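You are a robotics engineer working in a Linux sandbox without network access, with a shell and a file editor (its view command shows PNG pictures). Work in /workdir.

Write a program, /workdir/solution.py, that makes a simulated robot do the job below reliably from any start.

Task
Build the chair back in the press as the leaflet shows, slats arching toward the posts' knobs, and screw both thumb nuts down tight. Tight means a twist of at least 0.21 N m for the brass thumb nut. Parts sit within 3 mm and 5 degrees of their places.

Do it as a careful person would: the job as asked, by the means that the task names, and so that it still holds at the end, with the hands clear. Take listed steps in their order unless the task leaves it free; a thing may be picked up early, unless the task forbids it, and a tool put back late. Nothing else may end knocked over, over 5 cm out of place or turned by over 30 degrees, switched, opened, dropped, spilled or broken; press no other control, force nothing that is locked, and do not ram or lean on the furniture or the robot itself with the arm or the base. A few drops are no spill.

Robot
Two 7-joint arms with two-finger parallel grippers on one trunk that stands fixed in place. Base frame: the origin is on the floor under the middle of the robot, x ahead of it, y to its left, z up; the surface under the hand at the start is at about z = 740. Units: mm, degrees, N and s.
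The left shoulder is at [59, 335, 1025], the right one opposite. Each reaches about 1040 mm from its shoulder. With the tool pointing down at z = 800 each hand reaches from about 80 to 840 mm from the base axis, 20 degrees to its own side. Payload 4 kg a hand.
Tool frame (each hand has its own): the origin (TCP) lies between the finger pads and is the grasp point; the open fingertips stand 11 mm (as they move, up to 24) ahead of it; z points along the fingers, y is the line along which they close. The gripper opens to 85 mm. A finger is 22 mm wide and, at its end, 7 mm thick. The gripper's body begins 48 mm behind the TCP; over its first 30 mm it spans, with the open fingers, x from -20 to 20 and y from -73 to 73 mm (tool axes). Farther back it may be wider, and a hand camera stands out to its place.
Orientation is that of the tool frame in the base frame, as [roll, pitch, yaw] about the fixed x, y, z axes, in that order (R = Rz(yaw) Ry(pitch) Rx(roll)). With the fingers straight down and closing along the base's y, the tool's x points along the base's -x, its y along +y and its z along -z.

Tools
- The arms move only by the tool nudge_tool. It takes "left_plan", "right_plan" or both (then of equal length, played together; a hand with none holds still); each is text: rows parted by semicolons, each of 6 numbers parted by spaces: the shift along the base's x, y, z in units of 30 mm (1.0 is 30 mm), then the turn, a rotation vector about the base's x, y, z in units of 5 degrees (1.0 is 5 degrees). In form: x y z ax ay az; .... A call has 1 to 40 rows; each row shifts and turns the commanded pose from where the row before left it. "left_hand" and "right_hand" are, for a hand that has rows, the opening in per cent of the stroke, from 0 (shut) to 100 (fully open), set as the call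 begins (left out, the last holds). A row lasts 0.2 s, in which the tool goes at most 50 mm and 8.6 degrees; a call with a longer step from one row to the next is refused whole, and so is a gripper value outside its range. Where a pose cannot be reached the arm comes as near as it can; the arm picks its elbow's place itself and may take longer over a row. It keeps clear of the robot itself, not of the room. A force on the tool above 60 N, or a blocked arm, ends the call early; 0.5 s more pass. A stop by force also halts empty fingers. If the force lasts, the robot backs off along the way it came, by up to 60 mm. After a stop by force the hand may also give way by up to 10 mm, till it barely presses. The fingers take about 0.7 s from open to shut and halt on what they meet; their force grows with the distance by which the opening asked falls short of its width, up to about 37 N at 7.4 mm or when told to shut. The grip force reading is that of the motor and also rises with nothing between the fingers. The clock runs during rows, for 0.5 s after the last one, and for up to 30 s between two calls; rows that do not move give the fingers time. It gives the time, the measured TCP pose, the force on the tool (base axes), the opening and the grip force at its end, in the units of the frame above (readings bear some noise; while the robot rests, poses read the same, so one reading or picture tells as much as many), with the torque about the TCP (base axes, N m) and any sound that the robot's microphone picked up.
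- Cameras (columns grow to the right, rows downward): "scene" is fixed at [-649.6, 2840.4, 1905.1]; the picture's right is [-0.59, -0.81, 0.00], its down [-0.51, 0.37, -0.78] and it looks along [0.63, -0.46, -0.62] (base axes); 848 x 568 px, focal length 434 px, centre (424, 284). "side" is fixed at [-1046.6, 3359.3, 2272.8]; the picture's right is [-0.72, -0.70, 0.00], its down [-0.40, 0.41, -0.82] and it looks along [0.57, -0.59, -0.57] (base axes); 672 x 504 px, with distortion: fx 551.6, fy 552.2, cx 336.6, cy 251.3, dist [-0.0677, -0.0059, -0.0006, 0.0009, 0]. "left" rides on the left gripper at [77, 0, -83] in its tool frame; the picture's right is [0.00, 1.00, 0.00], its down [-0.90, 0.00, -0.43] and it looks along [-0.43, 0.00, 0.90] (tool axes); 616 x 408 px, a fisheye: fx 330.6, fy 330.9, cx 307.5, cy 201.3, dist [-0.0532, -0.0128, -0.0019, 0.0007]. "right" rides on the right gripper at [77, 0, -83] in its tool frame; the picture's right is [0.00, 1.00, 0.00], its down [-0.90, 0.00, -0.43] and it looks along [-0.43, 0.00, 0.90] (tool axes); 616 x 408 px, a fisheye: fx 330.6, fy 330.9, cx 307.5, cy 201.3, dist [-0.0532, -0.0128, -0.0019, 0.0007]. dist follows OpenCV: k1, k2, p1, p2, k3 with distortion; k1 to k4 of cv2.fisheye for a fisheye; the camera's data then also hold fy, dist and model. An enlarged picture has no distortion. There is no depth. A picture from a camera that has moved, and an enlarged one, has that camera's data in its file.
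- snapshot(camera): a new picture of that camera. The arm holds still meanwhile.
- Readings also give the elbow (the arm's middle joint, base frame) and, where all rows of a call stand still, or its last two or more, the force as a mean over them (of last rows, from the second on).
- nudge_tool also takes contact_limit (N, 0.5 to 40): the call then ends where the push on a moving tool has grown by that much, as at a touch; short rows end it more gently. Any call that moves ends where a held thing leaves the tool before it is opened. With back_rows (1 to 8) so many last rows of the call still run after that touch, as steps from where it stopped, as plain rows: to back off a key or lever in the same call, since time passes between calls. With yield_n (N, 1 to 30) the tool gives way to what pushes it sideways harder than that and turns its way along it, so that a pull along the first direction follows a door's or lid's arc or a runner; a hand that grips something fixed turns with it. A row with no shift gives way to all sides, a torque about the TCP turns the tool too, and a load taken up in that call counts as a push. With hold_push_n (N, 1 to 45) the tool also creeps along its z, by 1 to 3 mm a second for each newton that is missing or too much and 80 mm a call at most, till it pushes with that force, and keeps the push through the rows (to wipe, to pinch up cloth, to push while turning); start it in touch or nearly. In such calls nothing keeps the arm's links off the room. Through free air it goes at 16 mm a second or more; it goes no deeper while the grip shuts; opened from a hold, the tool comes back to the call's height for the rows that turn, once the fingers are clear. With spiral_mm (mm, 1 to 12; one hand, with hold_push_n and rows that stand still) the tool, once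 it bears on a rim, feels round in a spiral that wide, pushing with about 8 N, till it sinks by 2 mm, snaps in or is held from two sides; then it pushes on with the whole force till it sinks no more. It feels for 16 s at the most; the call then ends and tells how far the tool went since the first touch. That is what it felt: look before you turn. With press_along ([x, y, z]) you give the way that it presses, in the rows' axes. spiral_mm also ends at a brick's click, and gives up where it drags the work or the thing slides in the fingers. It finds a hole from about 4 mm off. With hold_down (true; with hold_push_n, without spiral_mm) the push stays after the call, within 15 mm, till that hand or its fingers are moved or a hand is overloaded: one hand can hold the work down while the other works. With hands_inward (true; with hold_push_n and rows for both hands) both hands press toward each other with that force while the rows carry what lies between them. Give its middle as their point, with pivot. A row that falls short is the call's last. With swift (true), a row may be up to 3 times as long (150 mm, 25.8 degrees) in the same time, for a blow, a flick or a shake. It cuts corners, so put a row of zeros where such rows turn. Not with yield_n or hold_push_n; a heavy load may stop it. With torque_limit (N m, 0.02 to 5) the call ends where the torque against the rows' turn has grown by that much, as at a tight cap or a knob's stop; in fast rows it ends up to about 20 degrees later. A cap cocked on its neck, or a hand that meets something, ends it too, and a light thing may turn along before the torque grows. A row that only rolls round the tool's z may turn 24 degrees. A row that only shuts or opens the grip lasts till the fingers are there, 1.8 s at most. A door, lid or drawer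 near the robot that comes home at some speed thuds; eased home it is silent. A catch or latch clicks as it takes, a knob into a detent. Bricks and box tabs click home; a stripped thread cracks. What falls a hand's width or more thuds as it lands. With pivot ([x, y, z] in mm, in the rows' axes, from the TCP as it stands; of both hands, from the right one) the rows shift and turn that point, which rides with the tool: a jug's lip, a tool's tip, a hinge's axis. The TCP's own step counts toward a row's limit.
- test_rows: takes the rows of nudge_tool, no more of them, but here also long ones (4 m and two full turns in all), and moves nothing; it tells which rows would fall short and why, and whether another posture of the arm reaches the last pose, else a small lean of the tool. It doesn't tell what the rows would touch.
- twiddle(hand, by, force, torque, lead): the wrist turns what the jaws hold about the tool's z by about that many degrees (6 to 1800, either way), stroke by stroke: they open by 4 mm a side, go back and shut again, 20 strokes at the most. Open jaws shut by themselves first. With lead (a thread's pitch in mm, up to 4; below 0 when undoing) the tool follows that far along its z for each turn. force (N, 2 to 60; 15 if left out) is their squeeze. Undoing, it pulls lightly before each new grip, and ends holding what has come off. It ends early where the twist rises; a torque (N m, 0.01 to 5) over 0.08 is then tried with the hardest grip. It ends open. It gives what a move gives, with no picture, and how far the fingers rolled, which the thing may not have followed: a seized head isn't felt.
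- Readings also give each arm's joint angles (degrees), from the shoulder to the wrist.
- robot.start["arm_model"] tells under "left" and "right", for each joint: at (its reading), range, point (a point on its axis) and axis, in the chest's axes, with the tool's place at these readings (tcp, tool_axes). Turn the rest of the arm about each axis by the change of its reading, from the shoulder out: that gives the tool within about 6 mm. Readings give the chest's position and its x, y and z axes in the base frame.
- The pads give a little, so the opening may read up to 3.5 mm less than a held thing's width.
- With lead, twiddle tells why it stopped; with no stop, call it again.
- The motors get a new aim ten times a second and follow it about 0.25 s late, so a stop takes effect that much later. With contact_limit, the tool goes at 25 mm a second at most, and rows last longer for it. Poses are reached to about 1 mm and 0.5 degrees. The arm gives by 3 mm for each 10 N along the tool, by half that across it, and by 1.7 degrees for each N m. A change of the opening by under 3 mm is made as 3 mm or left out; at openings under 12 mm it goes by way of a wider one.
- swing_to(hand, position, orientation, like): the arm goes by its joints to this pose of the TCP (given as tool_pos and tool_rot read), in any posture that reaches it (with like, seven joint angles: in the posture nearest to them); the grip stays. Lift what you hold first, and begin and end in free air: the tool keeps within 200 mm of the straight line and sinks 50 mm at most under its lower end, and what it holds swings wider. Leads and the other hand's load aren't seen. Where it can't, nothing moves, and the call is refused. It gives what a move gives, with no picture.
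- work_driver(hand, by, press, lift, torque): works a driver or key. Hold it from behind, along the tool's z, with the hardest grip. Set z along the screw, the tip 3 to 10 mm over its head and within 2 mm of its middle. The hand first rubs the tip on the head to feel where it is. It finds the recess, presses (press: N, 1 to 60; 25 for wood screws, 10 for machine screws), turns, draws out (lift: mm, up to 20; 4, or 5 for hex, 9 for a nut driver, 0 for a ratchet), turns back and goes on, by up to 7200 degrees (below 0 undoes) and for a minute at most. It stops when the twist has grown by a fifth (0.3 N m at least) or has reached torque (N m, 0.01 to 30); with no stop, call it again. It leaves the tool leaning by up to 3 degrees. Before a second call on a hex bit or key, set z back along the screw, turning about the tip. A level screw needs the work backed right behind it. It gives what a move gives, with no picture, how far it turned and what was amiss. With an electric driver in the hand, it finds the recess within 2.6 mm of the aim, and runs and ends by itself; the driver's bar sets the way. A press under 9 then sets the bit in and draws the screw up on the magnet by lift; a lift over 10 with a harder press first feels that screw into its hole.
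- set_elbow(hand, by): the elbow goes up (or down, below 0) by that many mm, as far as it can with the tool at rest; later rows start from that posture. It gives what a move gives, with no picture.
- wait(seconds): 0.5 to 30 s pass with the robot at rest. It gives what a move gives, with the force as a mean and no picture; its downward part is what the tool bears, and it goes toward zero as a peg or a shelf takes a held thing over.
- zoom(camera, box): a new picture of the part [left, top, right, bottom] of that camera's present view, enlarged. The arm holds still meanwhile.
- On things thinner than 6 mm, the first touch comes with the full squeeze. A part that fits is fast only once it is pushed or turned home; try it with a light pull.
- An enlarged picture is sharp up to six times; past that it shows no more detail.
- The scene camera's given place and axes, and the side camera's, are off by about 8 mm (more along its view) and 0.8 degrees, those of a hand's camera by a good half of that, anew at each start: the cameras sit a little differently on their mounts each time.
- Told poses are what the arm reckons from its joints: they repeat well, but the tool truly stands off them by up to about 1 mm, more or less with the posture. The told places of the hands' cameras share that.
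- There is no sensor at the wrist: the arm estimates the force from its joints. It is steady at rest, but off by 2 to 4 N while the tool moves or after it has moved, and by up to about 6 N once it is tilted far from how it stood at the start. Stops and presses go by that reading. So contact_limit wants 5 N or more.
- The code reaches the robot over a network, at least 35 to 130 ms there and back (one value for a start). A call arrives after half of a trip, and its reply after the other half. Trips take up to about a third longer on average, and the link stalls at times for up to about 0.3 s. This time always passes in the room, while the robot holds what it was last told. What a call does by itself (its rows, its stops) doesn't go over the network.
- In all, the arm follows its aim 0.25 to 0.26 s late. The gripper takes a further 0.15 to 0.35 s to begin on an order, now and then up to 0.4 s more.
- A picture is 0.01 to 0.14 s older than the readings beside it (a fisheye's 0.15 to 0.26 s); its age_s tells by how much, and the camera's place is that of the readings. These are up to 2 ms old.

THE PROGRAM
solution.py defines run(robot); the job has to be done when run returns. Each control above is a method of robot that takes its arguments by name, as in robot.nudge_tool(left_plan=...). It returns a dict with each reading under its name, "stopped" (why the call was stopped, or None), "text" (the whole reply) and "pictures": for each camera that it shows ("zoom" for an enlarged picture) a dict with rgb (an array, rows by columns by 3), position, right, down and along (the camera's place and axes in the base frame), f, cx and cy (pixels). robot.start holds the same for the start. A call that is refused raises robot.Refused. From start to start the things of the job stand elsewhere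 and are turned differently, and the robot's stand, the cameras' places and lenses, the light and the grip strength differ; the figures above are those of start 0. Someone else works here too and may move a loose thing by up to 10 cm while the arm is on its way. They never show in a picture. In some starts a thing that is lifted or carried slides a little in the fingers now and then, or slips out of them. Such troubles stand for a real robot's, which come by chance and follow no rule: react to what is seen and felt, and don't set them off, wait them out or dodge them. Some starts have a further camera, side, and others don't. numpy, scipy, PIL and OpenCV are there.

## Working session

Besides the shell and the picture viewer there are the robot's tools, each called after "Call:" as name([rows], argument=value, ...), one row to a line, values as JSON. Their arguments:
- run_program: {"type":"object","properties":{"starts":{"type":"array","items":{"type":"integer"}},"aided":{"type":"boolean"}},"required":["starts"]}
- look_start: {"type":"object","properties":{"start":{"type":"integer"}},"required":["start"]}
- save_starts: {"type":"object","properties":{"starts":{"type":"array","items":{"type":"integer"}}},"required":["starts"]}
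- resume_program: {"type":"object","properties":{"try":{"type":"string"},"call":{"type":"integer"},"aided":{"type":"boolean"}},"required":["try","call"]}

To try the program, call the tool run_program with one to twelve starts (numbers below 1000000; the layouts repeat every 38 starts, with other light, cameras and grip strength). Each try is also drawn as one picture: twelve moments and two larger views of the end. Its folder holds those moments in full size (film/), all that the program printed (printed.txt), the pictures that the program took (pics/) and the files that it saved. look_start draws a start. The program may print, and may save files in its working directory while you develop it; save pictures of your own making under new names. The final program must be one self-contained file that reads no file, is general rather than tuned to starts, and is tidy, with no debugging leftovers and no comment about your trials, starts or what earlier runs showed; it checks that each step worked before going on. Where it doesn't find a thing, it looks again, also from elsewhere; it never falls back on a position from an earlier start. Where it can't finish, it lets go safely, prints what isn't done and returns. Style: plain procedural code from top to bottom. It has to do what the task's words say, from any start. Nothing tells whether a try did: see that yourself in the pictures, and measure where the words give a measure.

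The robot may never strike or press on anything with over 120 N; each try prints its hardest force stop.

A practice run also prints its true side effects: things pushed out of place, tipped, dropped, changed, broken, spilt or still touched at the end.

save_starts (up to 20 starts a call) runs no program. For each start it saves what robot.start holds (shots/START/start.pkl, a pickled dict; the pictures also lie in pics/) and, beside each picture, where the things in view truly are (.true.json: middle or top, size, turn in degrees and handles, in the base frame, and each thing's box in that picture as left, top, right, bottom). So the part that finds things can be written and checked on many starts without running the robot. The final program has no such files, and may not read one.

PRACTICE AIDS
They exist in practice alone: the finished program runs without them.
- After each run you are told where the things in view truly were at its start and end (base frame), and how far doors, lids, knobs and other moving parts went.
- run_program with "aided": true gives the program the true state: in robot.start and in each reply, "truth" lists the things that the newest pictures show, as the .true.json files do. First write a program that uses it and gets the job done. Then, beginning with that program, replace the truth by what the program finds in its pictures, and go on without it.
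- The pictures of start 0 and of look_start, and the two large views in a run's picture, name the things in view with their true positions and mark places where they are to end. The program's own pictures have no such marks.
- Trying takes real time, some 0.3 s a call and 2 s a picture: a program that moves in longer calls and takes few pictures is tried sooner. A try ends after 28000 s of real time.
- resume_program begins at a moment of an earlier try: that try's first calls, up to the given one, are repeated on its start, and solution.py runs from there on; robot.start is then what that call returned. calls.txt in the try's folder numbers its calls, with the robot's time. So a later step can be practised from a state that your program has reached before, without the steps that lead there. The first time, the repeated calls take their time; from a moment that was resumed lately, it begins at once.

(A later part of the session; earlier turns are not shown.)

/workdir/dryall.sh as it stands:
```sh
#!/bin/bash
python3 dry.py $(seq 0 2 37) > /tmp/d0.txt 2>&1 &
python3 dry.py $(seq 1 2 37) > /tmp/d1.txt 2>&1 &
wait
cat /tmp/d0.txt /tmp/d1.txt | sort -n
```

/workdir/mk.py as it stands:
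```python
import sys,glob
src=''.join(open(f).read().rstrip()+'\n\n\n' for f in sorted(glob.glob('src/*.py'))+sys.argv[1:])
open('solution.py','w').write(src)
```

```bash
cd /workdir && cat src/h_survey.py src/k_run.py src/j_screw.py
```

```text
# ---------------------------------------------------------------- the survey

WAYS = np.eye(6)
BENCH = (280, -600), (950, 560)
VIEWS = [("left", (-280, 40, 200, 480), (-0.35, -0.1, 1)), ("right", (-300, -40, -260, 260), (-0.1, -0.1, 1)),
         ("right", (-330, 110, -470, -170), (-0.25, 0.25, 1)), ("right", (-40, 150, -450, 0), (-0.2, 0, 1)),
         ("left", (-330, -40, -150, 400), (0, 0.3, 1)), ("left", (-100, 150, 0, 500), (-0.3, 0, 1))]
RIDERS = {f"{kind} {k}": ("rack", shift(x, 55 * (k - 1), 78)) for kind, x in (("rung", -32.8), ("slat", 32.8)) for k in range(3)}
RIDERS.update({f"washer {k}": ("rest", shift(70 * k - 35, 0, 16.5)) for k in range(2)})      # what stands on what
NAMES = ["rack", "bar", "post 0", "post 1", "rest", "saddle 0", "saddle 1", "nut 0", "nut 1", *RIDERS]
LAST_SEEN = {}      # name -> the last pose of a thing that went astray
FALLEN = set()      # the kinds of parts that may lie upset, or on other things


def hand_for(y):
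    return "left" if y > 0 else "right"


def close_up(hand, name, pose):
    return enlarge(hand, in_sight(hand, part_of(name), pose, things_but(name)))


def on_table(spread, angle):
    """The ways in which a thing that stands on something level may be off."""
    return WAYS[[0, 1, 5]] * np.array([[spread], [spread], [angle]])


def across_view(shot, point, spread):
    """The two shifts that a picture shows well."""
    ray = unit(point - camera_of(shot)[:3, 3])
    aside = unit(np.cross(ray, camera_of(shot)[:3, 1]))
    return np.c_[[aside, np.cross(ray, aside)], np.zeros((2, 3))] * spread


def centre_camera(hand, shots, spread):
    """Find where a camera sits on its mount from pictures of its own open fingers."""
    axes = (shots[0]["tool"] @ LENS[hand]["mount"])[:3, :3].T
    bare = [dict(shot, arms=shot["arms"][:0]) for shot in shots]
    pose = fit(PARTS["fingers"], shots[0]["tool"], bare, np.c_[axes, np.zeros((3, 3))] * np.array(spread)[:, None])[0]
    MOUNT_ERROR[hand][:3] += axes @ (shots[0]["tool"] - pose)[:3, 3]


def calibrate(finger_shots, press_shots):
    """Fit the press's place and both cameras' mounts together; each picture may be off a little by itself."""
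    press = THINGS["press"]
    slips = [fit(PARTS["press"], press, [shot], across_view(shot, press[:3, 3], 9), scanned=2)[0] - press
             for shot in press_shots]
    state = np.r_[MOUNT_ERROR["right"], MOUNT_ERROR["left"], np.zeros(3), np.array(slips)[:, :3, 3].ravel()]
    spread = np.r_[np.tile([6, 6, 6, 0.5, 0.5, 0.5], 2), 30, 30, 5, np.full(3 * len(slips), 0.4)]
    for width in (1.5, 1.0, 0.7, 0.5, 0.4, 0.3):
        normal, pull = np.diag(1 / spread ** 2), -state / spread ** 2
        for k, shot in enumerate(press_shots + finger_shots):
            mount = 6 * HANDS.index(shot["hand"])
            if k < len(slips):
                thing, pose = PARTS["press"], nudged(press, state[12:15] @ on_table(1, 1) + state[15 + 3 * k:][:3] @ WAYS[:3])
                ways = zip([12, 13, 14, *range(15 + 3 * k, 18 + 3 * k)], WAYS[[0, 1, 5, 0, 1, 2]])
            else:
                thing, pose, ways, shot = PARTS["fingers"], shot["tool"], [], dict(shot, arms=shot["arms"][:0])
            profile = edge_profiles(thing, pose, shot, (), 4.0)
            if profile:
                slope = np.zeros((len(profile["local"]), len(state)))
                for column, way in ways:
                    slope[:, column] = offsets_of(profile, nudged(pose, 0.01 * way)) * 100
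                for column, way in enumerate(WAYS, mount):
                    slope[:, column] = offsets_of(profile, pose, MOUNT_ERROR[shot["hand"]] + 0.01 * way) * 100
                way, weight = pull_of(profile, np.zeros(len(slope)), width * (1 if k < len(slips) else 0.4))
                normal, pull = normal + slope.T @ (slope * weight[:, None]), pull + slope.T @ (way * weight)
        state = state + np.linalg.solve(normal, pull)
        MOUNT_ERROR.update(right=state[:6], left=state[6:12])
    THINGS["press"] = nudged(press, state[12:15] @ on_table(1, 1))


def find_press():
    """Find the press, and learn from it and from the fingers how the cameras truly sit."""
    wide, fingers = [], []
    for hand in HANDS:
        shot = as_shot(NOW["robot"].start["pictures"][hand], hand)
        AIM[hand], LENS[hand] = tool(hand), dict(shot, mount=inv(tool(hand)) @ shot["told"])
        centre_camera(hand, [shot], (9, 9, 14))
        points = PARTS["fingers"]["points"]
        close = [zoomed for side in (1, -1) for zoomed in enlarge(hand, apply(tool(hand), points[points[:, 1] * side > 0]), 4)]
        centre_camera(hand, close, (2.5, 2.5, 4))
        wide, fingers = wide + [shot], fingers + close
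    THINGS["press"] = spot("press", wide, *BENCH, [], 1)[0][1]
    for _ in range(4):
        guess, close = THINGS["press"], []
        for hand, toward in itertools.product(HANDS, ((-0.5, 0.6, 1), (-0.3, -0.1, 1))):
            half = apply(guess, box(-40, 40, -60 * SIDE[hand], 270 * SIDE[hand], 0, 30))
            if look_at(hand, half, np.multiply(toward, (1, SIDE[hand], 1)), 360):
                wide.append(snapshot(hand))
                close += enlarge(hand, half)
        score, THINGS["press"] = spot("press", wide, *BENCH, [], 1)[0]
        if close and score > 0.55 and size(gap(guess, THINGS["press"])[:3]) < 25:
            calibrate(fingers, close)
            corners = apply(THINGS["press"], [(45, -480, 0), (280, 180, 0)])[:, :2]
            THINGS["leaflet"] = spot("leaflet", wide, *corners, things_but(), 1)[0][1]
            return
        wide = wide[-4:]
    raise Trouble("did not find the press")


def loaded(name):
    """A thing's shape together with the parts that still ride on it."""
    riders = [(part_of(rider), pose) for rider, (carrier, pose) in RIDERS.items() if carrier == name]
    return joined([(part_of(name), np.eye(4))] + riders)


def riders_of(name):
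    return [rider for rider, (carrier, _) in RIDERS.items() if carrier == name]


def note(name, pose):
    THINGS[name] = pose
    THINGS.update({rider: pose @ RIDERS[rider][1] for rider in riders_of(name)})


def forget(name):
    for each in [name] + riders_of(name):
        LAST_SEEN[each] = THINGS.pop(each)


def missing():
    return [name for name in NAMES if name not in THINGS and name not in RIDERS]


def vacant(place):
    """Whether a place lies on the bench and is not taken by anything known."""
    x, y, _ = apply(inv(THINGS["press"]), place[:3, 3])
    taken = [(at @ pose, half) for thing, at in things_but() for pose, half in thing["blocks"]]
    return -345 < x < 260 and y > -490 and room_for(place[None, None, :3, 3], np.zeros(1), taken)[0] > 8


def dark_holes(pose, shots):
    """How many of a post's six holes show darker than the wood on either side of them."""
    points = apply(pose, [[(x + step, 0, 13.5) for step in (0, -22, 22)] for x in RUNG_HOLES + SLAT_SLOTS])
    dark = np.zeros(len(points), bool)
    for shot in shots:
        seen = in_picture(shot, points).all(axis=1)
        columns, rows = project(shot, points[seen]).round().astype(int).transpose(2, 0, 1)
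        tone = shot["tone"][rows, columns].mean(axis=2)
        dark[seen] |= tone[:, 0] < tone[:, 1:].min(axis=1) - 0.3
    return dark.sum()


def recognise(hand, name, place):
    """The pose of a thing whose outline seems to lie at a place, if a closer look bears that out."""
    thing, whole = loaded(name), planned_shot(hand)
    points = np.vstack([apply(place @ way, thing["points"][::7]) for way in LYING[kind_of(name)]])
    if (in_picture(whole, points) & ~behind(points, camera_of(whole)[:3, 3], whole["arms"])).mean() < 0.9:
        return None
    shots, ways = enlarge(hand, points), on_table(6, min(15, 1.5 * OUTLINES[kind_of(name)].step))
    fits = [fit(thing, place @ way, shots, ways, things_but()) for way in LYING[kind_of(name)]]
    if kind_of(name) == "post":
        fits = [(pose @ turn(x=180), sure, evidence + 100) if dark_holes(pose @ turn(x=180), shots) > 3 else (pose, sure, evidence)
                for pose, sure, evidence in fits]
    pose, sure, _ = max(fits, key=lambda result: result[2])
    return pose if sure > SURE else None


def survey():
    """Find the things that are laid out as usual, from one viewpoint after another, first round where they were."""
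    views = [(hand, apply(THINGS["press"], box(*area, 0, 0)), toward, 480) for hand, area, toward in VIEWS] * 3
    for x, y in [LAST_SEEN[name][:2, 3] for name in missing() if name in LAST_SEEN][:1]:
        views.insert(0, (hand_for(y), box(-110, 110, -110, 110, 0, 0) + (x, y, TABLE), (-0.2, 0, 1), 400))
    shots = []
    for count, (hand, points, toward, distance) in enumerate(views):
        names = [name for name in missing() if kind_of(name) in set(LYING) - FALLEN]
        if not names:
            return
        if count > len(VIEWS):
            toward = toward + CHANCE.normal(0, 0.35, 3) * (1, 1, 0)
            park(OTHER[hand])
        if not look_at(hand, points, toward, distance):
            continue
        shots = shots[-2:] + [snapshot(hand)]
        low, high = points.min(axis=0)[:2] - 200, points.max(axis=0)[:2] + 200
        for kind in dict.fromkeys(kind_of(name) for name in names):
            wanted = [name for name in names if kind_of(name) == kind]
            if kind in ("rest", "saddle", "nut") and count < len(VIEWS) and {"bar", "post 0", "post 1"} & set(missing()):
                break
            for score, place in spot(kind, shots, low, high, things_but(), len(wanted) + 1):
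                pose = recognise(hand, wanted[0], place) if wanted and score > 0.4 and vacant(place) else None
                if pose is not None:
                    note(wanted.pop(0), pose)


def look_for(name, pose, shots):
    """A part's pose in the pictures, if it is seen at about the given one; else None."""
    def ways(spread):
        return WAYS * np.array([[4], [4], [spread]] + [[min(8, 200 / span_of(name))]] * 3)

    pose, sure, _ = fit_near_or_far(part_of(name), pose, shots, ways, things_but(name))
    return pose if sure > SURE else None


def glimpse(hand, name, place):
    """The evidence for a fallen part at a place in a closer picture, its pose for each way to lie, and that picture."""
    thing, poses = part_of(name), [place @ way for way in ways_of(name)]
    shots = enlarge(hand, np.vstack([apply(pose, thing["points"][::7]) for pose in poses]), 12)
    fits = [fit(thing, pose, shots, on_table(6, min(15, 2 * OUTLINES[kind_of(name)].step))) for pose in poses]
    return max(evidence for _, _, evidence in fits), [pose for pose, _, _ in fits], shots


def examine(hand, name, place, poses, shots):
    """Look at a glimpsed part from another side, which tells how high and how tilted it lies; its pose, or None."""
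    thing, ray = part_of(name), unit(camera_of(shots[0])[:3, 3] - place[:3, 3])
    points = np.vstack([apply(shift(*rise * ray) @ pose, thing["points"][::15]) for pose in poses for rise in (0, 30)])
    sides = place[:3, :3] @ ring(1, 1, sides=8).T
    for side in sorted(sides.T, key=lambda side: unit(side) @ ray + abs(side @ place[:3, 0]) / 4 + side[0] / 5):
        if look_at(hand, points, side, 280) and unit(camera_of(planned_shot(hand))[:3, 3] - place[:3, 3]) @ ray < 0.87:
            break
    shots, results = shots + enlarge(hand, points), []
    along = unit(place[:3, 0] - (place[:3, 0] @ ray) * ray)
    axes = np.array([along, np.cross(ray, along), ray])
    shifts, turns = np.c_[axes, np.zeros((3, 3))], np.c_[np.zeros((3, 3)), axes]
    tilt = min(25, 1500 / span_of(name))
    for flat in poses:
        pose = fit(thing, shift(*15 * ray) @ flat, shots, [20 * shifts[2], tilt * turns[1], 25 * turns[0]])[0]
        fine = np.vstack([4 * shifts[:2], tilt / 4 * turns[1:], 2 * shifts[2], 6 * turns[0]])
        pose, sure, evidence = fit(thing, pose, shots, fine, things_but())
        lowest = apply(pose, thing["points"])[:, 2].min()
        lies_flat = pose[2, 3] < flat[2, 3] + 4
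        results.append((evidence, sure > SURE and lowest > TABLE - 7, flat if lies_flat else pose))
    _, good, pose = max(results, key=lambda result: result[0])
    return pose if good else None


def hunt(name):
    """Find a part that may have fallen: where it was last seen, then farther and farther round that place."""
    last = LAST_SEEN.get(name, THINGS["press"])
    below = np.r_[last[:2, 3], TABLE]
    middles = apply(THINGS["press"], [(x, y, 0) for x in (-260, -100, 60) for y in range(-380, 521, 225)])
    middles = sorted(middles, key=lambda middle: size(middle - below))
    for count, middle in enumerate([below] * 3 + middles * 2):
        hand = hand_for(middle[1] + CHANCE.normal(0, 100))
        toward = (-0.2, 0, 1) + CHANCE.normal(0, 0.3 * (count > 0), 3) * (1, 1, 0)
        points = middle + box(-90, 90, -130, 130, 0, 0)
        if count < 3:
            points = np.vstack([points, last[:3, 3]])
        if not (park(OTHER[hand]) and look_at(hand, points, toward, 400)):
            continue
        pose = look_for(name, last, close_up(hand, name, last)) if count < 3 and name in LAST_SEEN else None
        places = [] if pose is not None else spot(kind_of(name), [snapshot(hand)], middle[:2] - (200, 280),
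                                                  middle[:2] + (200, 280), things_but(), 4, fallen=True)
        glimpses = [(place, *glimpse(hand, name, place)) for score, place in places if score > 0.4]
        for place, evidence, poses, shots in sorted(glimpses, key=lambda result: -result[1]):
            if pose is None and evidence > 10:
                pose = examine(hand, name, place, poses, shots)
        if pose is not None:
            return note(name, pose)
    raise Trouble(f"did not find a {kind_of(name)}")


def search():
    """Find all things whose places are not known."""
    survey()
    for name in missing():
        if kind_of(name) not in UPSET:
            raise Trouble(f"did not find the {kind_of(name)} that holds small parts")
        hunt(name)
# ---------------------------------------------------------------- the job

# A step: its title in the leaflet, the kind of part and its place on the press; the last descent into that place and
# the radius of the circles on the way in; the kinds of things that the part is lined up by, and within what radius;
# how far it falls when let go; whether what has been built is looked over first.
Step = namedtuple("Step", "title kind place descent wobble marks radius fall after_audit", defaults=(0, False))
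LOWER, CHAIR = shift(0, -7, 42) @ turn(z=-90), ("press", "post", "rung", "slat")
STEPS = [
    Step("the lower post", "post", LOWER, 33, 0, CHAIR, 150),
    *(Step("the rungs", "rung", LOWER @ shift(x, 0, 69), 20, 1.5, ("post",), 45) for x in RUNG_HOLES[::-1]),
    *(Step("the slats", "slat", LOWER @ shift(x, 0, 69), 20, 1.5, ("post",), 45) for x in SLAT_SLOTS[::-1]),
    Step("the upper post", "post", LOWER @ shift(z=138) @ turn(x=180), 21, 0, CHAIR, 150, after_audit=True),
    *(Step("the saddles", "saddle", shift(0, y, 194) @ turn(z=90), 18, 0, CHAIR[1:], 70) for y in CRADLES[::-1]),
    Step("the bar", "bar", shift(z=216) @ turn(z=90), 48, 0.8, ("press",), 260, after_audit=True),
    *(Step("the washers", "washer", shift(0, y, 227.5), 18, 0.7, ("press",), 18, fall=10.5) for y in RODS[::-1]),
    *(Step("the thumb nuts", "nut", shift(0, y, NUT_START), 18, 0.7, ("press",), 18) for y in RODS[::-1])]


def build():
    """Go through the leaflet's steps in their order; what is done already is passed over."""
    if "leaflet" not in THINGS:
        find_press()
    for step in STEPS:
        for _ in range(8):
            if not part_at(step):
                search()
                if step.after_audit:
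                    audit("left")
                install(step)
        if not part_at(step):
            raise Trouble(f"the {step.kind} did not stay in its place")
        if step.kind == "nut":
            screw(part_at(step), tighten=False)
    for step in (STEPS[-1], STEPS[-2], STEPS[-1]):
        screw(part_at(step), tighten=True)
    audit("left")


def run(robot):
    NOW.update(robot.start, robot=robot)
    mishaps = []
    while len(mishaps) < 20 and mishaps.count(mishaps[-1] if mishaps else None) < 4:
        try:
            build()
            print("The chair back is in the press and both thumb nuts are tight.")
            break
        except Trouble as trouble:
            mishaps.append((len(BUILT), str(trouble)))
            if HELD:
                free_hand()
    else:
        left = dict.fromkeys(step.title for step in STEPS if not part_at(step))
        print(f"Not done: {', '.join([*left, 'tightening the nuts'])} ({mishaps[-1][1]}).")
    if "press" in THINGS:
        for hand in HANDS:
            park(hand)
# ---------------------------------------------------------------- screwing a nut down

PITCH, NUT_START, NUT_SEAT = 1.25, 243.4, 236.3      # the thread, and a nut's height before and after
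NUT_GRIP, NUT_OPEN = 31.0, 42.0
TURNING = {}      # name -> how a nut is turned, and how far it has sunk


def stroke_poses(point, pitch, headings):
    hold = shift(x=5 * np.sin(np.radians(pitch)), z=5 - fingertip(NUT_GRIP))
    return [aim(point + 1.5 * UP, heading, pitch) @ hold for heading in headings]


def stroke_path(point, pitch, first, sweep):
    poses = stroke_poses(point, pitch, np.arange(first, first - sweep - 1, -15))
    return [poses[0] @ shift(z=-BACK_OFF)] + poses


def plan_strokes(name):
    """The hand, its lean, its first heading and the sweep by which a nut is best turned."""
    point, blocks, options = THINGS[name][:3, 3], blocks_but(name), []
    for hand, *stroke in itertools.product(HANDS, (0, 15, 30, 45), range(-180, 180, 30), (180, 120, 90, 60)):
        poses = np.array(stroke_path(point, *stroke))
        reach = stretch(hand, poses)
        if 262 < reach.min() and reach.max() < 729:
            options.append((360 / stroke[2] + stroke[0] / 30 + max(0, reach.max() - 660) / 25 + facing(hand, poses).mean()
                            + max(0, -SIDE[hand] * point[1]) / 100, hand, stroke))
    best = (np.inf,)
    for rough, hand, stroke in sorted(options):
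        if rough + 1.5 > best[0]:
            break
        best = min(best, (rough + best_track(hand, stroke_path(point, *stroke), NUT_OPEN, blocks)[0], hand, stroke))
    if not np.isfinite(best[0]):
        raise Trouble("found no way to turn a nut")
    return {"hand": best[1], "stroke": best[2], "sunk": 0.0}


def measure_nut(name, plan):
    """Note where the nut is, and how far it has sunk since it was first seen from this pose of the hand."""
    hand = plan["hand"]
    ways = np.vstack([across_view(planned_shot(hand), THINGS[name][:3, 3], 3), WAYS[5] * 15, WAYS[2] * 5])
    pose, sure, _ = fit(PARTS["nut"], THINGS[name], close_up(hand, name, THINGS[name]), ways, things_but(name))
    if sure < SURE - 0.12:
        raise Trouble("a nut is not on its rod")
    THINGS[name] = pose
    plan["sunk"] = plan.setdefault("top", pose[2, 3]) - pose[2, 3]


def slips(hand, poses):
    """Turn on in small steps; tells whether the nut stood against a hard twist while the jaws rode over a corner."""
    widths, twists = [], []
    for pose in poses:
        move(hand, [pose])
        widths.append(opening(hand))
        twists.append(NOW[hand + "_ft_torque"][2])
    rise, fall = (widths - np.minimum.accumulate(widths)).max(), (np.maximum.accumulate(widths) - widths).max()
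    return min(rise, fall) >= 0.35 and np.ptp(twists) >= 0.25


def stroke(name, plan, feel):
    """One stroke with the jaws shut and back with them open; with `feel`, tells whether the nut is tight."""
    hand, (pitch, first, sweep), point = plan["hand"], plan["stroke"], THINGS[name][:3, 3]
    sinking = PITCH * sweep / 360
    forth = stroke_poses(point - sinking * UP, pitch, np.linspace(first, first - sweep, int(sweep / 8.5) + 2))
    grip(hand, 0)
    if not -4 < opening(hand) - NUT_GRIP < 2.5:
        grip(hand, NUT_OPEN)
        raise Trouble("could not get hold of a nut")
    tight = False
    if feel:
        move(hand, stroke_poses(point, pitch, np.linspace(first, first - sweep + 48, int(sweep / 8.5) + 2))[1:])
        tight = slips(hand, stroke_poses(point, pitch, np.linspace(first - sweep + 42, first - sweep, 8)))
    else:
        move(hand, forth[1:], rest=1)
    grip(hand, NUT_OPEN)
    move(hand, forth[-2::-1], rest=1)
    THINGS[name] = shift(z=-sinking * (not tight)) @ THINGS[name]
    return tight


def approach_nut(name, plan):
    hand = plan["hand"]
    path = stroke_path(THINGS[name][:3, 3], *plan["stroke"])
    go(hand, path, NUT_OPEN, name)
    grip(hand, NUT_OPEN)
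    if move(hand, [path[1]], 25, rest=1, contact_limit=10):
        raise Trouble("the fingers met something at a nut")


def screw(name, tighten):
    """Turn a nut down to just above its seat, or on until it is tight."""
    plan = TURNING.get(name) or TURNING.setdefault(name, plan_strokes(name))
    hand, (_, _, sweep), depth = plan["hand"], plan["stroke"], NUT_START - NUT_SEAT
    if plan["sunk"] > depth - 1.5 and not tighten:
        return
    approach_nut(name, plan)
    try:
        for _ in range(16):
            measure_nut(name, plan)
            strokes = int((depth - 0.5 - plan["sunk"]) / PITCH * 360 / sweep)
            if strokes < 1 and not tighten:
                return
            for _ in range(int(np.clip(strokes, 1, 720 // sweep))):
                if not can_follow(hand, stroke_path(THINGS[name][:3, 3], *plan["stroke"])[1:], NUT_OPEN, blocks_but(name)):
                    move(hand, [AIM[hand] @ shift(z=-BACK_OFF)], 100)
                    approach_nut(name, plan)
                if stroke(name, plan, strokes < 1):
                    return
        raise Trouble("a nut did not come down tight")
    finally:
        grip(hand, NUT_OPEN)
        move(hand, [AIM[hand] @ shift(z=-BACK_OFF)], 100)
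```

```bash
cd /workdir && cat src/i_carry.py src/z_log.py xr.py
```

```text
# ---------------------------------------------------------------- taking a part

BUILT = {}      # name -> step, for the parts that are in their places
HELD = {}       # the plan for the part that is in a hand
PEEK = 25.0     # how far above the start of its last descent a part is held while it is measured


def far_end(name, pose, hand):
    """The end of a long part that this hand's camera should watch: the lower one, or that on its side."""
    points = apply(pose, part_of(name)["points"])
    return points[np.argmax(0.2 * SIDE[hand] * points[:, 1] - points[:, 2])]


def watch(hand, point, toward, others):
    return look_at(hand, point + box(-40, 40, -60, 60, -30, 50), np.multiply(toward, (1, SIDE[hand], 1)), 330, others)


def still_there(name, hands):
    """Measure a loose part's pose anew from close by; tells whether it was found where it was.

    Of two hands, the first one sees an end of the part and the second is about to take it."""
    for hand in hands:
        for each in [RIDERS[name][0], name] if name in RIDERS else [name]:
            thing, others = loaded(each), things_but(each, *riders_of(each))
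            if each not in RIDERS:
                shots = enlarge(hand, in_sight(hand, thing, THINGS[each], others))
            spread = 1.5 if each in RIDERS else 6
            ways = on_table(spread, min(15, 50 * spread / span_of(each)))
            pose, sure, _ = fit(thing, THINGS[each], shots, ways, others)
            if sure < SURE - 0.07:
                forget(each)
                RIDERS.pop(each, None)
                return False
            note(each, pose)
    return True


def plan_drag(name):
    """The hand, the tool's pose on a part's top and the shift that bring the part where there is more room."""
    thing, pose, blocks = part_of(name), THINGS[name], blocks_but(name)
    points = apply(pose, thing["points"][::3])
    top, rim = np.r_[pose[:2, 3], points[:, 2].max()], points[points[:, 2] > TABLE + 2.5]
    shifts, walls = np.vstack([ring(length, 0) for length in (15, 28)]), blocks[1:]
    spare = np.array([room_for(rim + share * shifts[:, None], np.zeros(len(rim)), walls)
                      for share in (0, 0.15, 0.4, 0.7, 1)])
    middle = apply(THINGS["press"], (-190, 0, 0))[:2]
    worth = np.minimum(spare[-1], 45) - np.linalg.norm(top[:2] + shifts[:, :2] - middle, axis=1) / 4
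    worth[spare.min(axis=0) < min(spare[0, 0] - 0.3, 3)] = -np.inf
    step, options = shifts[np.argmax(worth)], []
    for hand, heading, pitch in itertools.product(HANDS, range(-180, 180, 15), (0, 10, 20, 30, 40)):
        touch = aim(top, heading, pitch) @ shift(x=10 * (pitch > 0), z=-fingertip(0))
        poses = np.array([shift(*share * step) @ touch for share in (0, 0.5, 1)] + [touch @ shift(z=-BACK_OFF)])
        if np.isfinite(worth.max()) and 270 < stretch(hand, poses).min() and stretch(hand, poses).max() < 725:
            cost = pitch / 10 - min(hand_room(shift(z=8) @ poses, 0, walls).min(), 10) + facing(hand, poses)[0]
            options.append((cost + max(0, -SIDE[hand] * top[1]) / 100, hand, poses[0]))
    for _, hand, touch in sorted(options, key=lambda option: option[0])[:25]:
        path = [touch @ shift(z=-BACK_OFF), shift(z=8) @ touch, shift(*step + 8 * UP) @ touch]
        if np.isfinite(best_track(hand, path, 0, blocks)[0]):
            return hand, path, step
    raise Trouble(f"found no way to take a {kind_of(name)}")


def drag(name):
    """Draw a part that cannot be gripped where it lies into the open, with the fingertips pressed on its top."""
    hand, path, step = plan_drag(name)
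    go(hand, path, 0, name)
    grip(hand, 0)
    move(hand, path[1:2], 80)
    move(hand, [shift(z=-12) @ AIM[hand]], 10, contact_limit=5)
    move(hand, [], rest=3, hold_push_n=8, press_along=[0, 0, -1])
    move(hand, [shift(*step) @ AIM[hand]], 20, hold_push_n=8, press_along=[0, 0, -1])
    AIM[hand] = tool(hand)
    move(hand, [shift(z=15) @ AIM[hand], shift(z=15) @ AIM[hand] @ shift(z=-BACK_OFF)], 100)
    forget(name)


def take(plan):
    """Pick up a part as planned."""
    name, hand = plan["name"], plan["hand"]
    before, hands, thing = THINGS[name], [hand], part_of(name)
    track = go(hand, pick_path(plan["pick"]), plan["pick width"], name)
    if span_of(name) > 100 and watch(OTHER[hand], far_end(name, before, OTHER[hand]), (0, 0.5, 1), track[::2]):
        hands.insert(0, OTHER[hand])
    grip(hand, plan["pick width"])
    if not still_there(name, hands):
        raise Trouble(f"the {kind_of(name)} is not where it was")
    thin = apply(before, thing["points"])[:, 2].max() < TABLE + 8
    pick = shift(z=-1.5 * thin) @ THINGS[name] @ inv(before) @ plan["pick"]
    move_exactly(hand, pick @ shift(z=-45), 50)
    blocked = move(hand, [AIM[hand] @ shift(z=45)], 25, contact_limit=10) and size(gap(tool(hand), pick)[:3]) > 2.5
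    if not blocked:
        grip(hand, 0)
    if blocked or not -4 < opening(hand) - plan["width"] < 2.5:
        grip(hand, plan["pick width"])
        move(hand, [AIM[hand] @ shift(z=-BACK_OFF)], 100)
        for each in set(NAMES) & set(THINGS) - set(BUILT) - set(RIDERS):
            if size(gap(THINGS[each], before)[:3]) < 200:
                forget(each)
        raise Trouble(f"could not get hold of the {kind_of(name)}")
    LOAD[hand] = np.c_[apply(plan["held"], thing["balls"][:, :3]), thing["balls"][:, 3]]
    HELD.update(plan, origin=THINGS[name])
    RIDERS.pop(name, None)
    forget(name)
    move(hand, [shift(z=LIFT) @ AIM[hand]], 80)
    keep_hold()


def holding():
    return opening(HELD["hand"]) > HELD["width"] - 4.5


def keep_hold():
    if not holding():
        raise Trouble(f"the {kind_of(HELD['name'])} slipped out of the fingers")


# ---------------------------------------------------------------- putting a part in its place


def landmarks(step, point):
    """The edges of what has been built, round a point, by which a step's part is lined up."""
    return joined([(part_of(name), shift(*-point) @ THINGS[name])
                   for name in ["press", *BUILT] if kind_of(name) in step.marks], step.radius)


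def peeks(step, hover, point):
    """Tool poses above the hover pose, those first from which the part in the hand hides least of its place."""
    hand, name = HELD["hand"], HELD["name"]
    poses = np.array([shift(*offset) @ hover for offset in [PEEK * UP, *ring(32, PEEK, sides=8)]])
    marks, blocks = landmarks(step, point), blocks_but()
    seen = [len(in_sight(hand, marks, shift(*point), things_but() + [(part_of(name), pose @ HELD["held"])], pose))
            for pose in poses] * np.r_[1.2, np.ones(8)]
    spare = np.minimum(room_for(carried(poses, LOAD[hand]), LOAD[hand][:, 3], blocks),
                       hand_room(poses, opening(hand), blocks))
    return [poses[k] for k in np.argsort(-seen) if spare[k] > min(10, spare[0] - 1)]


def bearings(step, hand, point):
    """How far the things round a point stand off their places as a hand's camera sees them, and its pictures."""
    held = part_of(HELD["name"]), tool(HELD["hand"]) @ HELD["held"]
    marks, others = landmarks(step, point), things_but() + [held]
    own = in_sight(hand, *held, things_but())
    own = own[np.linalg.norm(own - point, axis=1) < 190]
    shots = enlarge(hand, np.vstack([in_sight(hand, marks, shift(*point), others), own]))
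    ways = WAYS[[0, 1, 2, 5]] * np.array([[4], [4], [1], [0.5]])
    found, sure, evidence = fit(marks, shift(*point), shots, ways, others, scanned=2)
    if step.kind == "saddle":
        found[1, 3] = point[1]
    return found @ shift(*-point) if sure > SURE - 0.07 and evidence > 5 else np.eye(4), shots


def measure_hold(shots):
    """Fit the held part to the pictures, and note how it sits in the hand; tells whether that could be made out."""
    hand, name = HELD["hand"], HELD["name"]
    pose, (x, y, z) = tool(hand) @ HELD["held"], tool(hand)[:3, :3].T

    def ways(slide):
        spins = min(3 * slide, 100 * slide / span_of(name)) * y, 0.6 * x, 0.6 * z
        turns = [np.r_[np.cross(np.radians(spin), pose[:3, 3] - tool(hand)[:3, 3]), spin] for spin in spins]
        return [np.r_[slide * x, 0, 0, 0], np.r_[slide * z, 0, 0, 0], *turns, np.r_[0.5 * y, 0, 0, 0]]

    found, sure, _ = fit_near_or_far(part_of(name), pose, shots, ways, things_but())
    if sure > SURE - 0.12:
        HELD["held"] = inv(tool(hand)) @ found
    return sure > SURE - 0.12


def pictures_of(name, pose, eyes):
    """Pictures of a part; `eyes` gives for each hand the point to look round and the correction of its camera."""
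    shots = []
    for hand, (point, correction) in eyes.items():
        points = in_sight(hand, part_of(name), inv(correction) @ pose, things_but(name))
        shots += [dict(shot, told=correction @ shot["told"])
                  for shot in enlarge(hand, points[np.linalg.norm(points - point, axis=1) < 190])]
    return shots


def sits(name, pose, goal, sideways):
    """Whether a part is down at its goal, the right way round, and no more than so far to the side."""
    step = min((gap(goal, each) for each in pose @ part_of(name)["alike"]), key=lambda step: size(step[3:]))
    across = np.ptp(apply(goal, part_of(name)["points"])[:, :2], axis=0)
    rise = step[2] + np.radians(np.abs(step[4:2:-1]) @ across / 2)
    return -7 < rise < 5 and size(step[:2]) < sideways and size(step[3:5]) < 8 and abs(step[5]) < 20


def sink(hand, descent, wobble, force):
    """Lower the tool; past the mouth of a hole it goes round in small circles, or a tenon would stick on the chamfer."""
    top, rows = AIM[hand], np.arange(36 if wobble else 0)
    radii = np.minimum(wobble, 0.4 * np.minimum(rows + 1, rows[::-1]))
    circles = [shift(radius * np.cos(k * np.pi / 3), radius * np.sin(k * np.pi / 3), -4 - 7 * (k + 1) / 36) @ top
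               for k, radius in enumerate(radii)]
    move(hand, [shift(z=-4) @ top, *circles, shift(z=-descent - 2) @ top], 25, rest=1, contact_limit=force)


def line_up(step, goal, attempt):
    """Bring the held part over its goal and measure both; gives where the goal is seen, and the cameras that watch."""
    hand, other, name = HELD["hand"], OTHER[HELD["hand"]], HELD["name"]
    point = np.r_[goal[:2, 3], apply(goal, part_of(name)["points"])[:, 2].min()]
    way, width, blocks = place_path(goal @ inv(HELD["held"]), step.descent), HELD["place width"], blocks_but()
    spots = [pose for pose in peeks(step, way[0], point) if np.isfinite(best_track(hand, [pose] + way, width, blocks)[0])]
    peek = spots[attempt % len(spots)] if spots else way[0]
    if attempt and can_follow(hand, [peek] + way, width, blocks):
        move(hand, [peek], 80, rest=1)
        track = joints(hand)[None]
    else:
        track = go(hand, [peek] + way, width, name)
    keep_hold()
    if attempt and step.after_audit:
        audit(other)
    end = far_end(name, goal, other)
    own = unit((camera_of(planned_shot(hand))[:3, 3] - end) * (1, SIDE[other], 0))
    sides = sorted(ring(1, 0.75)[8:14], key=lambda side: abs(own @ side) + abs(side.sum() - 0.75) / 3)
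    watched = span_of(name) > 50 and any(watch(other, end, side, track[::2]) for side in np.roll(sides, -attempt, 0)[::2])
    offset, shots = bearings(step, hand, point)
    eyes = {hand: (point, np.eye(4))}
    if watched:
        theirs, more = bearings(step, other, end)
        eyes[other] = end, offset @ inv(theirs)
        shots += [dict(shot, told=eyes[other][1] @ shot["told"]) for shot in more]
    return measure_hold(shots), offset, eyes


def put(step):
    """Lower the held part into its place, lined up by what the cameras see, and let go of it there."""
    hand, name, goal = HELD["hand"], HELD["name"], HELD["goal"]
    for attempt in range(5):
        measured, offset, eyes = line_up(step, goal, attempt)
        if measured or attempt > 1:
            hover = shift(z=step.descent) @ offset @ goal @ inv(HELD["held"])
            move_exactly(hand, hover, span_of(name))
            sink(hand, step.descent, step.wobble, 9 + 2 * attempt)
            if not holding():
                break
            measure_hold(pictures_of(name, tool(hand) @ HELD["held"], eyes))
            if sits(name, tool(hand) @ HELD["held"], offset @ goal, 6):
                break
            move(hand, [shift(z=hover[2, 3] - AIM[hand][2, 3]) @ AIM[hand]], 50)
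    else:
        raise Trouble(f"the {kind_of(name)} would not go into its place")
    let_go(HELD["place width"])
    LAST_SEEN[name] = goal = shift(z=-step.fall) @ goal
    pose = look_for(name, offset @ goal, pictures_of(name, offset @ goal, eyes))
    if pose is not None and sits(name, pose, offset @ goal, 4):
        THINGS[name], BUILT[name] = goal, step
    else:
        FALLEN.add(step.kind)


def let_go(width):
    hand = HELD["hand"]
    grip(hand, width)
    LOAD[hand] = NOTHING
    HELD.clear()
    move(hand, [AIM[hand] @ shift(z=-BACK_OFF)], 100, rest=1)


def set_down(goal, width):
    """Lay the held part down at a pose on the table, or stand it where it stood."""
    hand, name = HELD["hand"], HELD["name"]
    pose = goal @ inv(HELD["held"])
    go(hand, place_path(pose, LIFT), width, name)
    keep_hold()
    move_exactly(hand, shift(z=20) @ pose, span_of(name))
    sink(hand, 22, 1.5 * (goal[2, 3] > TABLE + 50), 6)
    THINGS[name] = goal
    let_go(width)


def free_hand():
    """After a mishap, put the held part back, or note where it fell."""
    hand, name = HELD["hand"], HELD["name"]
    try:
        keep_hold()
        move(hand, [shift(z=LIFT) @ AIM[hand]], 80)
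        set_down(HELD["origin"], HELD["pick width"])
    except Trouble:
        if holding():
            move(hand, [shift(z=TABLE - AIM[hand][2, 3]) @ AIM[hand]], 25, contact_limit=6)
        pose = tool(hand) @ HELD["held"]
        if size(gap(pose, HELD["origin"])[:3]) > LIFT + 5:
            LAST_SEEN[name] = pose
        FALLEN.add(kind_of(name))
        let_go(HELD["pick width"])


def audit(hand):
    """Look over the chair's parts that have been placed; one that is not seen in its place counts as astray."""
    names = [name for name in BUILT if kind_of(name) in ("post", "rung", "slat", "saddle")]
    points = apply(THINGS["press"], box(-15, 15, -200, 180, 30, 200))
    for toward in ((-1, 0.25 * SIDE[hand], 0.7), (-1, -0.3 * SIDE[hand], 1.2)):
        if names and look_at(hand, points, toward, 400):
            poses = [look_for(name, THINGS[name], close_up(hand, name, THINGS[name])) for name in names]
            names = [name for name, pose in zip(names, poses) if pose is None or not sits(name, pose, THINGS[name], 6)]
    for name in names:
        FALLEN.add(BUILT.pop(name).kind)
        forget(name)
    if names:
        raise Trouble(f"a {kind_of(names[0])} is not in its place")


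def part_at(step):
    return next((name for name, each in BUILT.items() if each is step), None)


def install(step):
    """Put a part in a step's place, or else bring one to where it can be taken there from."""
    place, drop = THINGS["press"] @ step.place, step.descent + PEEK
    goal, names = shift(z=step.fall) @ place, [name for name in NAMES if kind_of(name) == step.kind and name not in BUILT]
    names = [name for name in names if size(gap(place, THINGS[name])[:3]) < 30] or names
    if sits(names[0], THINGS[names[0]], place, 5):
        alike = place @ part_of(names[0])["alike"]
        THINGS[names[0]] = min(alike, key=lambda pose: size(gap(pose, THINGS[names[0]])[3:]))
        BUILT[names[0]] = step
        return
    plans = [choose_grasp(name, THINGS[name], goal, drop, part_of(name)["grasps"]) for name in names]
    plans = [plan for plan in plans if plan] or [plan_move(name, THINGS[name], goal, drop) for name in names]
    if any(plans):
        take(min(filter(None, plans), key=lambda plan: plan["cost"]))
        return put(step)
    name = names[CHANCE.integers(len(names))]
    plan = plan_stopover(name, goal, drop)
    if plan:
        take(plan)
        set_down(plan["goal"], plan["place width"])
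    elif THINGS[name][2, 3] < TABLE + 16:
        drag(name)
    else:
        raise Trouble(f"found no way to take a {step.kind} to its place")
# ---- dev logging
import pickle, time, traceback
np.set_printoptions(precision=2, suppress=True, linewidth=200)
LOGF=[None]; NCALL=[0]; NFIT=[0]; TRUE={}; T0=time.time()
def log(*a):
    if LOGF[0] is None: LOGF[0]=open('log.txt','w')
    print(*a,file=LOGF[0],flush=True)
def ps(p): return '(%.1f %.1f %.1f y%.1f t%.1f)'%(*p[:3,3],yaw_of(p),tilt_of(p))
_call = call
def call(control, **a):
    try: r = _call(control, **a)
    except NOW['robot'].Refused as e:
        log('   REFUSED',control,e,{k:np.round(v).tolist() for k,v in a.items() if k in('position','orientation','like','box')}); raise
    NCALL[0]+=1
    h = a.get('hand') or ('left' if 'left_plan' in a else 'right' if 'right_plan' in a else None)
    if h:
        opts={k:v for k,v in a.items() if k not in ('hand','left_plan','right_plan','position','orientation','like')}
        ex=[l for l in r['text'].split('\n') if l and not l.startswith(('left_','right_','clock','chest','left joints','right joints','stops so','hardest press'))]
        log('   #%d %.0fs %s %s'%(NCALL[0],r['clock'],control[:5],h[0]), r[h+'_tool_pos'], r[h+'_tool_rot'], 'F', r[h+'_force'], 'T',r[h+'_ft_torque'],'w', r[h+'_gripper_width'], 'J', [int(v) for v in r[h+'_joint angles']], {k:(round(v,2) if isinstance(v,float) else v) for k,v in opts.items()} or '', ('STOP ' if r['stopped'] else '')+' | '.join(ex)[:300])
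    return r
_as_shot=as_shot
def as_shot(picture,hand):
    s=_as_shot(picture,hand); s['call']=NCALL[0]; s['truth']=NOW.get('truth'); return s
KINDS={'ash chair post':'post','short oak rung':'rung','arched cherry slat':'slat','walnut saddle block':'saddle','press bar':'bar','steel washer':'washer','brass thumb nut':'nut','parts block':'rack','washer rest':'rest'}
def nearest_truth(pose,shots,kind=None):
    best=None
    for s in shots:
        for t in s.get('truth') or []:
            if kind and KINDS.get(t['name'])!=kind: continue
            c=pose[:3,3]+(6.3*pose[:3,0] if 'slat' in t['name'] else 0); d=c-t['centre']
            if best is None or size(d)<best[0]: best=(size(d),d,t)
    return '' if best is None or best[0]>150 else 'true %s d%s y%s t%s'%(KINDS.get(best[2]['name'],best[2]['name']),best[1].round(1),best[2]['yaw'],best[2]['tilt'])
_fit=fit
def fit(part,pose,shots,free,others=(),scanned=3):
    import sys
    t=time.time(); r=_fit(part,pose,shots,free,others,scanned); f=sys._getframe(1)
    while f.f_code.co_name.startswith('<') or f.f_code.co_name=='fit_near_or_far': f=f.f_back
    name=f.f_locals.get('each') or f.f_locals.get('name') or ''; NFIT[0]+=1
    log('  fit%d %s %s %s sure %.2f ev %.0f moved %s -> %s %s [%.1fs]'%(NFIT[0],f.f_code.co_name,name,''.join(s['hand'][0] for s in shots),r[1],r[2],gap(pose,r[0]).round(1),ps(r[0]),nearest_truth(r[0],shots,kind_of(name)) if name and f.f_code.co_name!='bearings' else '',time.time()-t))
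    for s in shots:
        if not s.get('saved'):
            pickle.dump({k:v for k,v in s.items() if k!='tone'},open('shot%d%s.pkl'%(s['call'],s['hand'][0]),'wb')); s['saved']=1
    key=lambda p: next((k for k,v in PARTS.items() if v is p),None) or {k:v for k,v in p.items()}
    pickle.dump(dict(part=key(part),pose=pose,shots=[('%d%s'%(s['call'],s['hand'][0]),s['told'],s['arms']) for s in shots],free=free,others=[(key(p),q) for p,q in others],scanned=scanned,result=r,mount={k:v.copy() for k,v in MOUNT_ERROR.items()}),open('fit%d.pkl'%NFIT[0],'wb'))
    return r
def traced(name,show=lambda a,r:''):
    fn=globals()[name]
    def wrap(*a,**k):
        t=time.time()
        try: r=fn(*a,**k)
        except Trouble as e:
            log('  !! %s raised %r'%(name,e)); raise
        log(' %s %s [%.1fs]'%(name,show(a,r),time.time()-t)); return r
    globals()[name]=wrap
traced('spot',lambda a,r:a[0]+' '+' '.join('%.2f(%d %d %d)'%(s,*p[:2,3],yaw_of(p)) for s,p in r))
traced('calibrate',lambda a,r:'%s %s %s'%(ps(THINGS['press']),MOUNT_ERROR['right'],MOUNT_ERROR['left']))
traced('choose_grasp',lambda a,r:a[0]+(' none' if r is None else ' %s cost %.1f w%g/%g/%g pick %s place %s'%(r['hand'],r['cost'],r['width'],r['pick width'],r['place width'],ps(r['pick']@turn(x=180)),ps(r['goal']@inv(r['held'])@turn(x=180)))))
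traced('look_at',lambda a,r:'%s %s cost %.1f'%(a[0],r,view_cost(a[0],tool(a[0])[None],a[1],np.array(a[2],float),a[3])[0]))
traced('route',lambda a,r:'%s %s'%(a[0],None if r is None else len(r)))
traced('plan_drag',lambda a,r:'%s %s %s'%(r[0],ps(r[1][1]),r[2])); traced('go',lambda a,r:a[0]); traced('search'); traced('take'); traced('put'); traced('free_hand'); traced('set_down'); traced('audit'); traced('hunt',lambda a,r:ps(THINGS[a[0]])); traced('examine',lambda a,r:'none' if r is None else ps(r)); traced('plan_stopover',lambda a,r:'none' if r is None else ps(r['goal'])); traced('build')
traced('sits',lambda a,r:'%s %s %s'%(a[0],r,gap(a[2],a[1]).round(1)))
traced('plan_strokes',lambda a,r:str(r)); traced('measure_nut',lambda a,r:'sunk %.2f'%a[1]['sunk']); traced('stroke',lambda a,r:'%s %s'%(a[2],r)); traced('screw')
def save_state():
    state=dict(THINGS=THINGS,BUILT={n:[k for k,s in enumerate(STEPS) if s is t][0] for n,t in BUILT.items()},RIDERS=RIDERS,MOUNT_ERROR=MOUNT_ERROR,AIM=AIM,LAST_SEEN=LAST_SEEN,FALLEN=FALLEN,TURNING=TURNING,LENS={h:{k:v for k,v in l.items() if k not in('rgb','tone','truth')} for h,l in LENS.items()},NOW={k:v for k,v in NOW.items() if k not in('robot','pictures','truth')})
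    pickle.dump(state,open('state%d.pkl'%NCALL[0],'wb'))
_search=search
def search():
    save_state()
    log('=== %d built, at call %d clock %.0f real %.0f missing %s'%(len(BUILT),NCALL[0],NOW['clock'],time.time()-T0,missing()))
    if len(BUILT)>=STOP_AFTER: raise SystemExit
    return _search()
_swing=swing
def swing(hand,goal):
    r=_swing(hand,goal)
    if not r: log('  SWING OFF',hand,goal.round(),joints(hand).round())
    return r
STOP_AFTER=99
_run=run
def run(robot):
    try: _run(robot)
    except SystemExit: pass
    except Exception: log(traceback.format_exc()); print(traceback.format_exc()[-600:])
    log('=== end clock %.0f real %.0f'%(NOW['clock'],time.time()-T0))
# ---- dev: resume from a saved state
import glob
_find_press=find_press
def find_press():
    global STOP_AFTER
    s=NOW['robot'].start
    if s['clock']<1: return _find_press()
    best=None
    for f in sorted(glob.glob('/workdir/runs/*/state*.pkl'))[::-1]:
        st=pickle.load(open(f,'rb'))
        d=sum(np.abs(np.array(st['NOW'][h+'_joint angles'])-s[h+'_joint angles']).sum() for h in HANDS)+abs(st['NOW']['clock']-s['clock'])/10
        if best is None or d<best[0]-1e-6: best=(d,f,st)
    d,f,st=best
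    log('resume',f,d); NCALL[0]=int(f.split('state')[-1][:-4])
    B=st['BUILT'] if isinstance(st['BUILT'],dict) else {n:k for k,n in enumerate(st['BUILT'])}
    THINGS.update(st['THINGS']); BUILT.update({n:STEPS[k] for n,k in B.items()}); RIDERS.clear(); RIDERS.update(st['RIDERS'])
    MOUNT_ERROR.update(st['MOUNT_ERROR']); AIM.update(st['AIM']); LENS.update(st['LENS'])
    LAST_SEEN.update(st.get('LAST_SEEN',{})); FALLEN.update(st.get('FALLEN',())); TURNING.update(st.get('TURNING',{}))
    for k,v in st['NOW'].items(): NOW.setdefault(k,v)
    STOP_AFTER=len(BUILT)+MORE
MORE=1
```

```bash
cd /workdir && python3 mk.py && python3 -c "import solution" && time ./dryall.sh 2>&1 | cut -c1-200 | tail -60
```

```text
Still running in the background as job /tmp/bash_jobs.1000/f5e85d84f59b (pid 7703).
```

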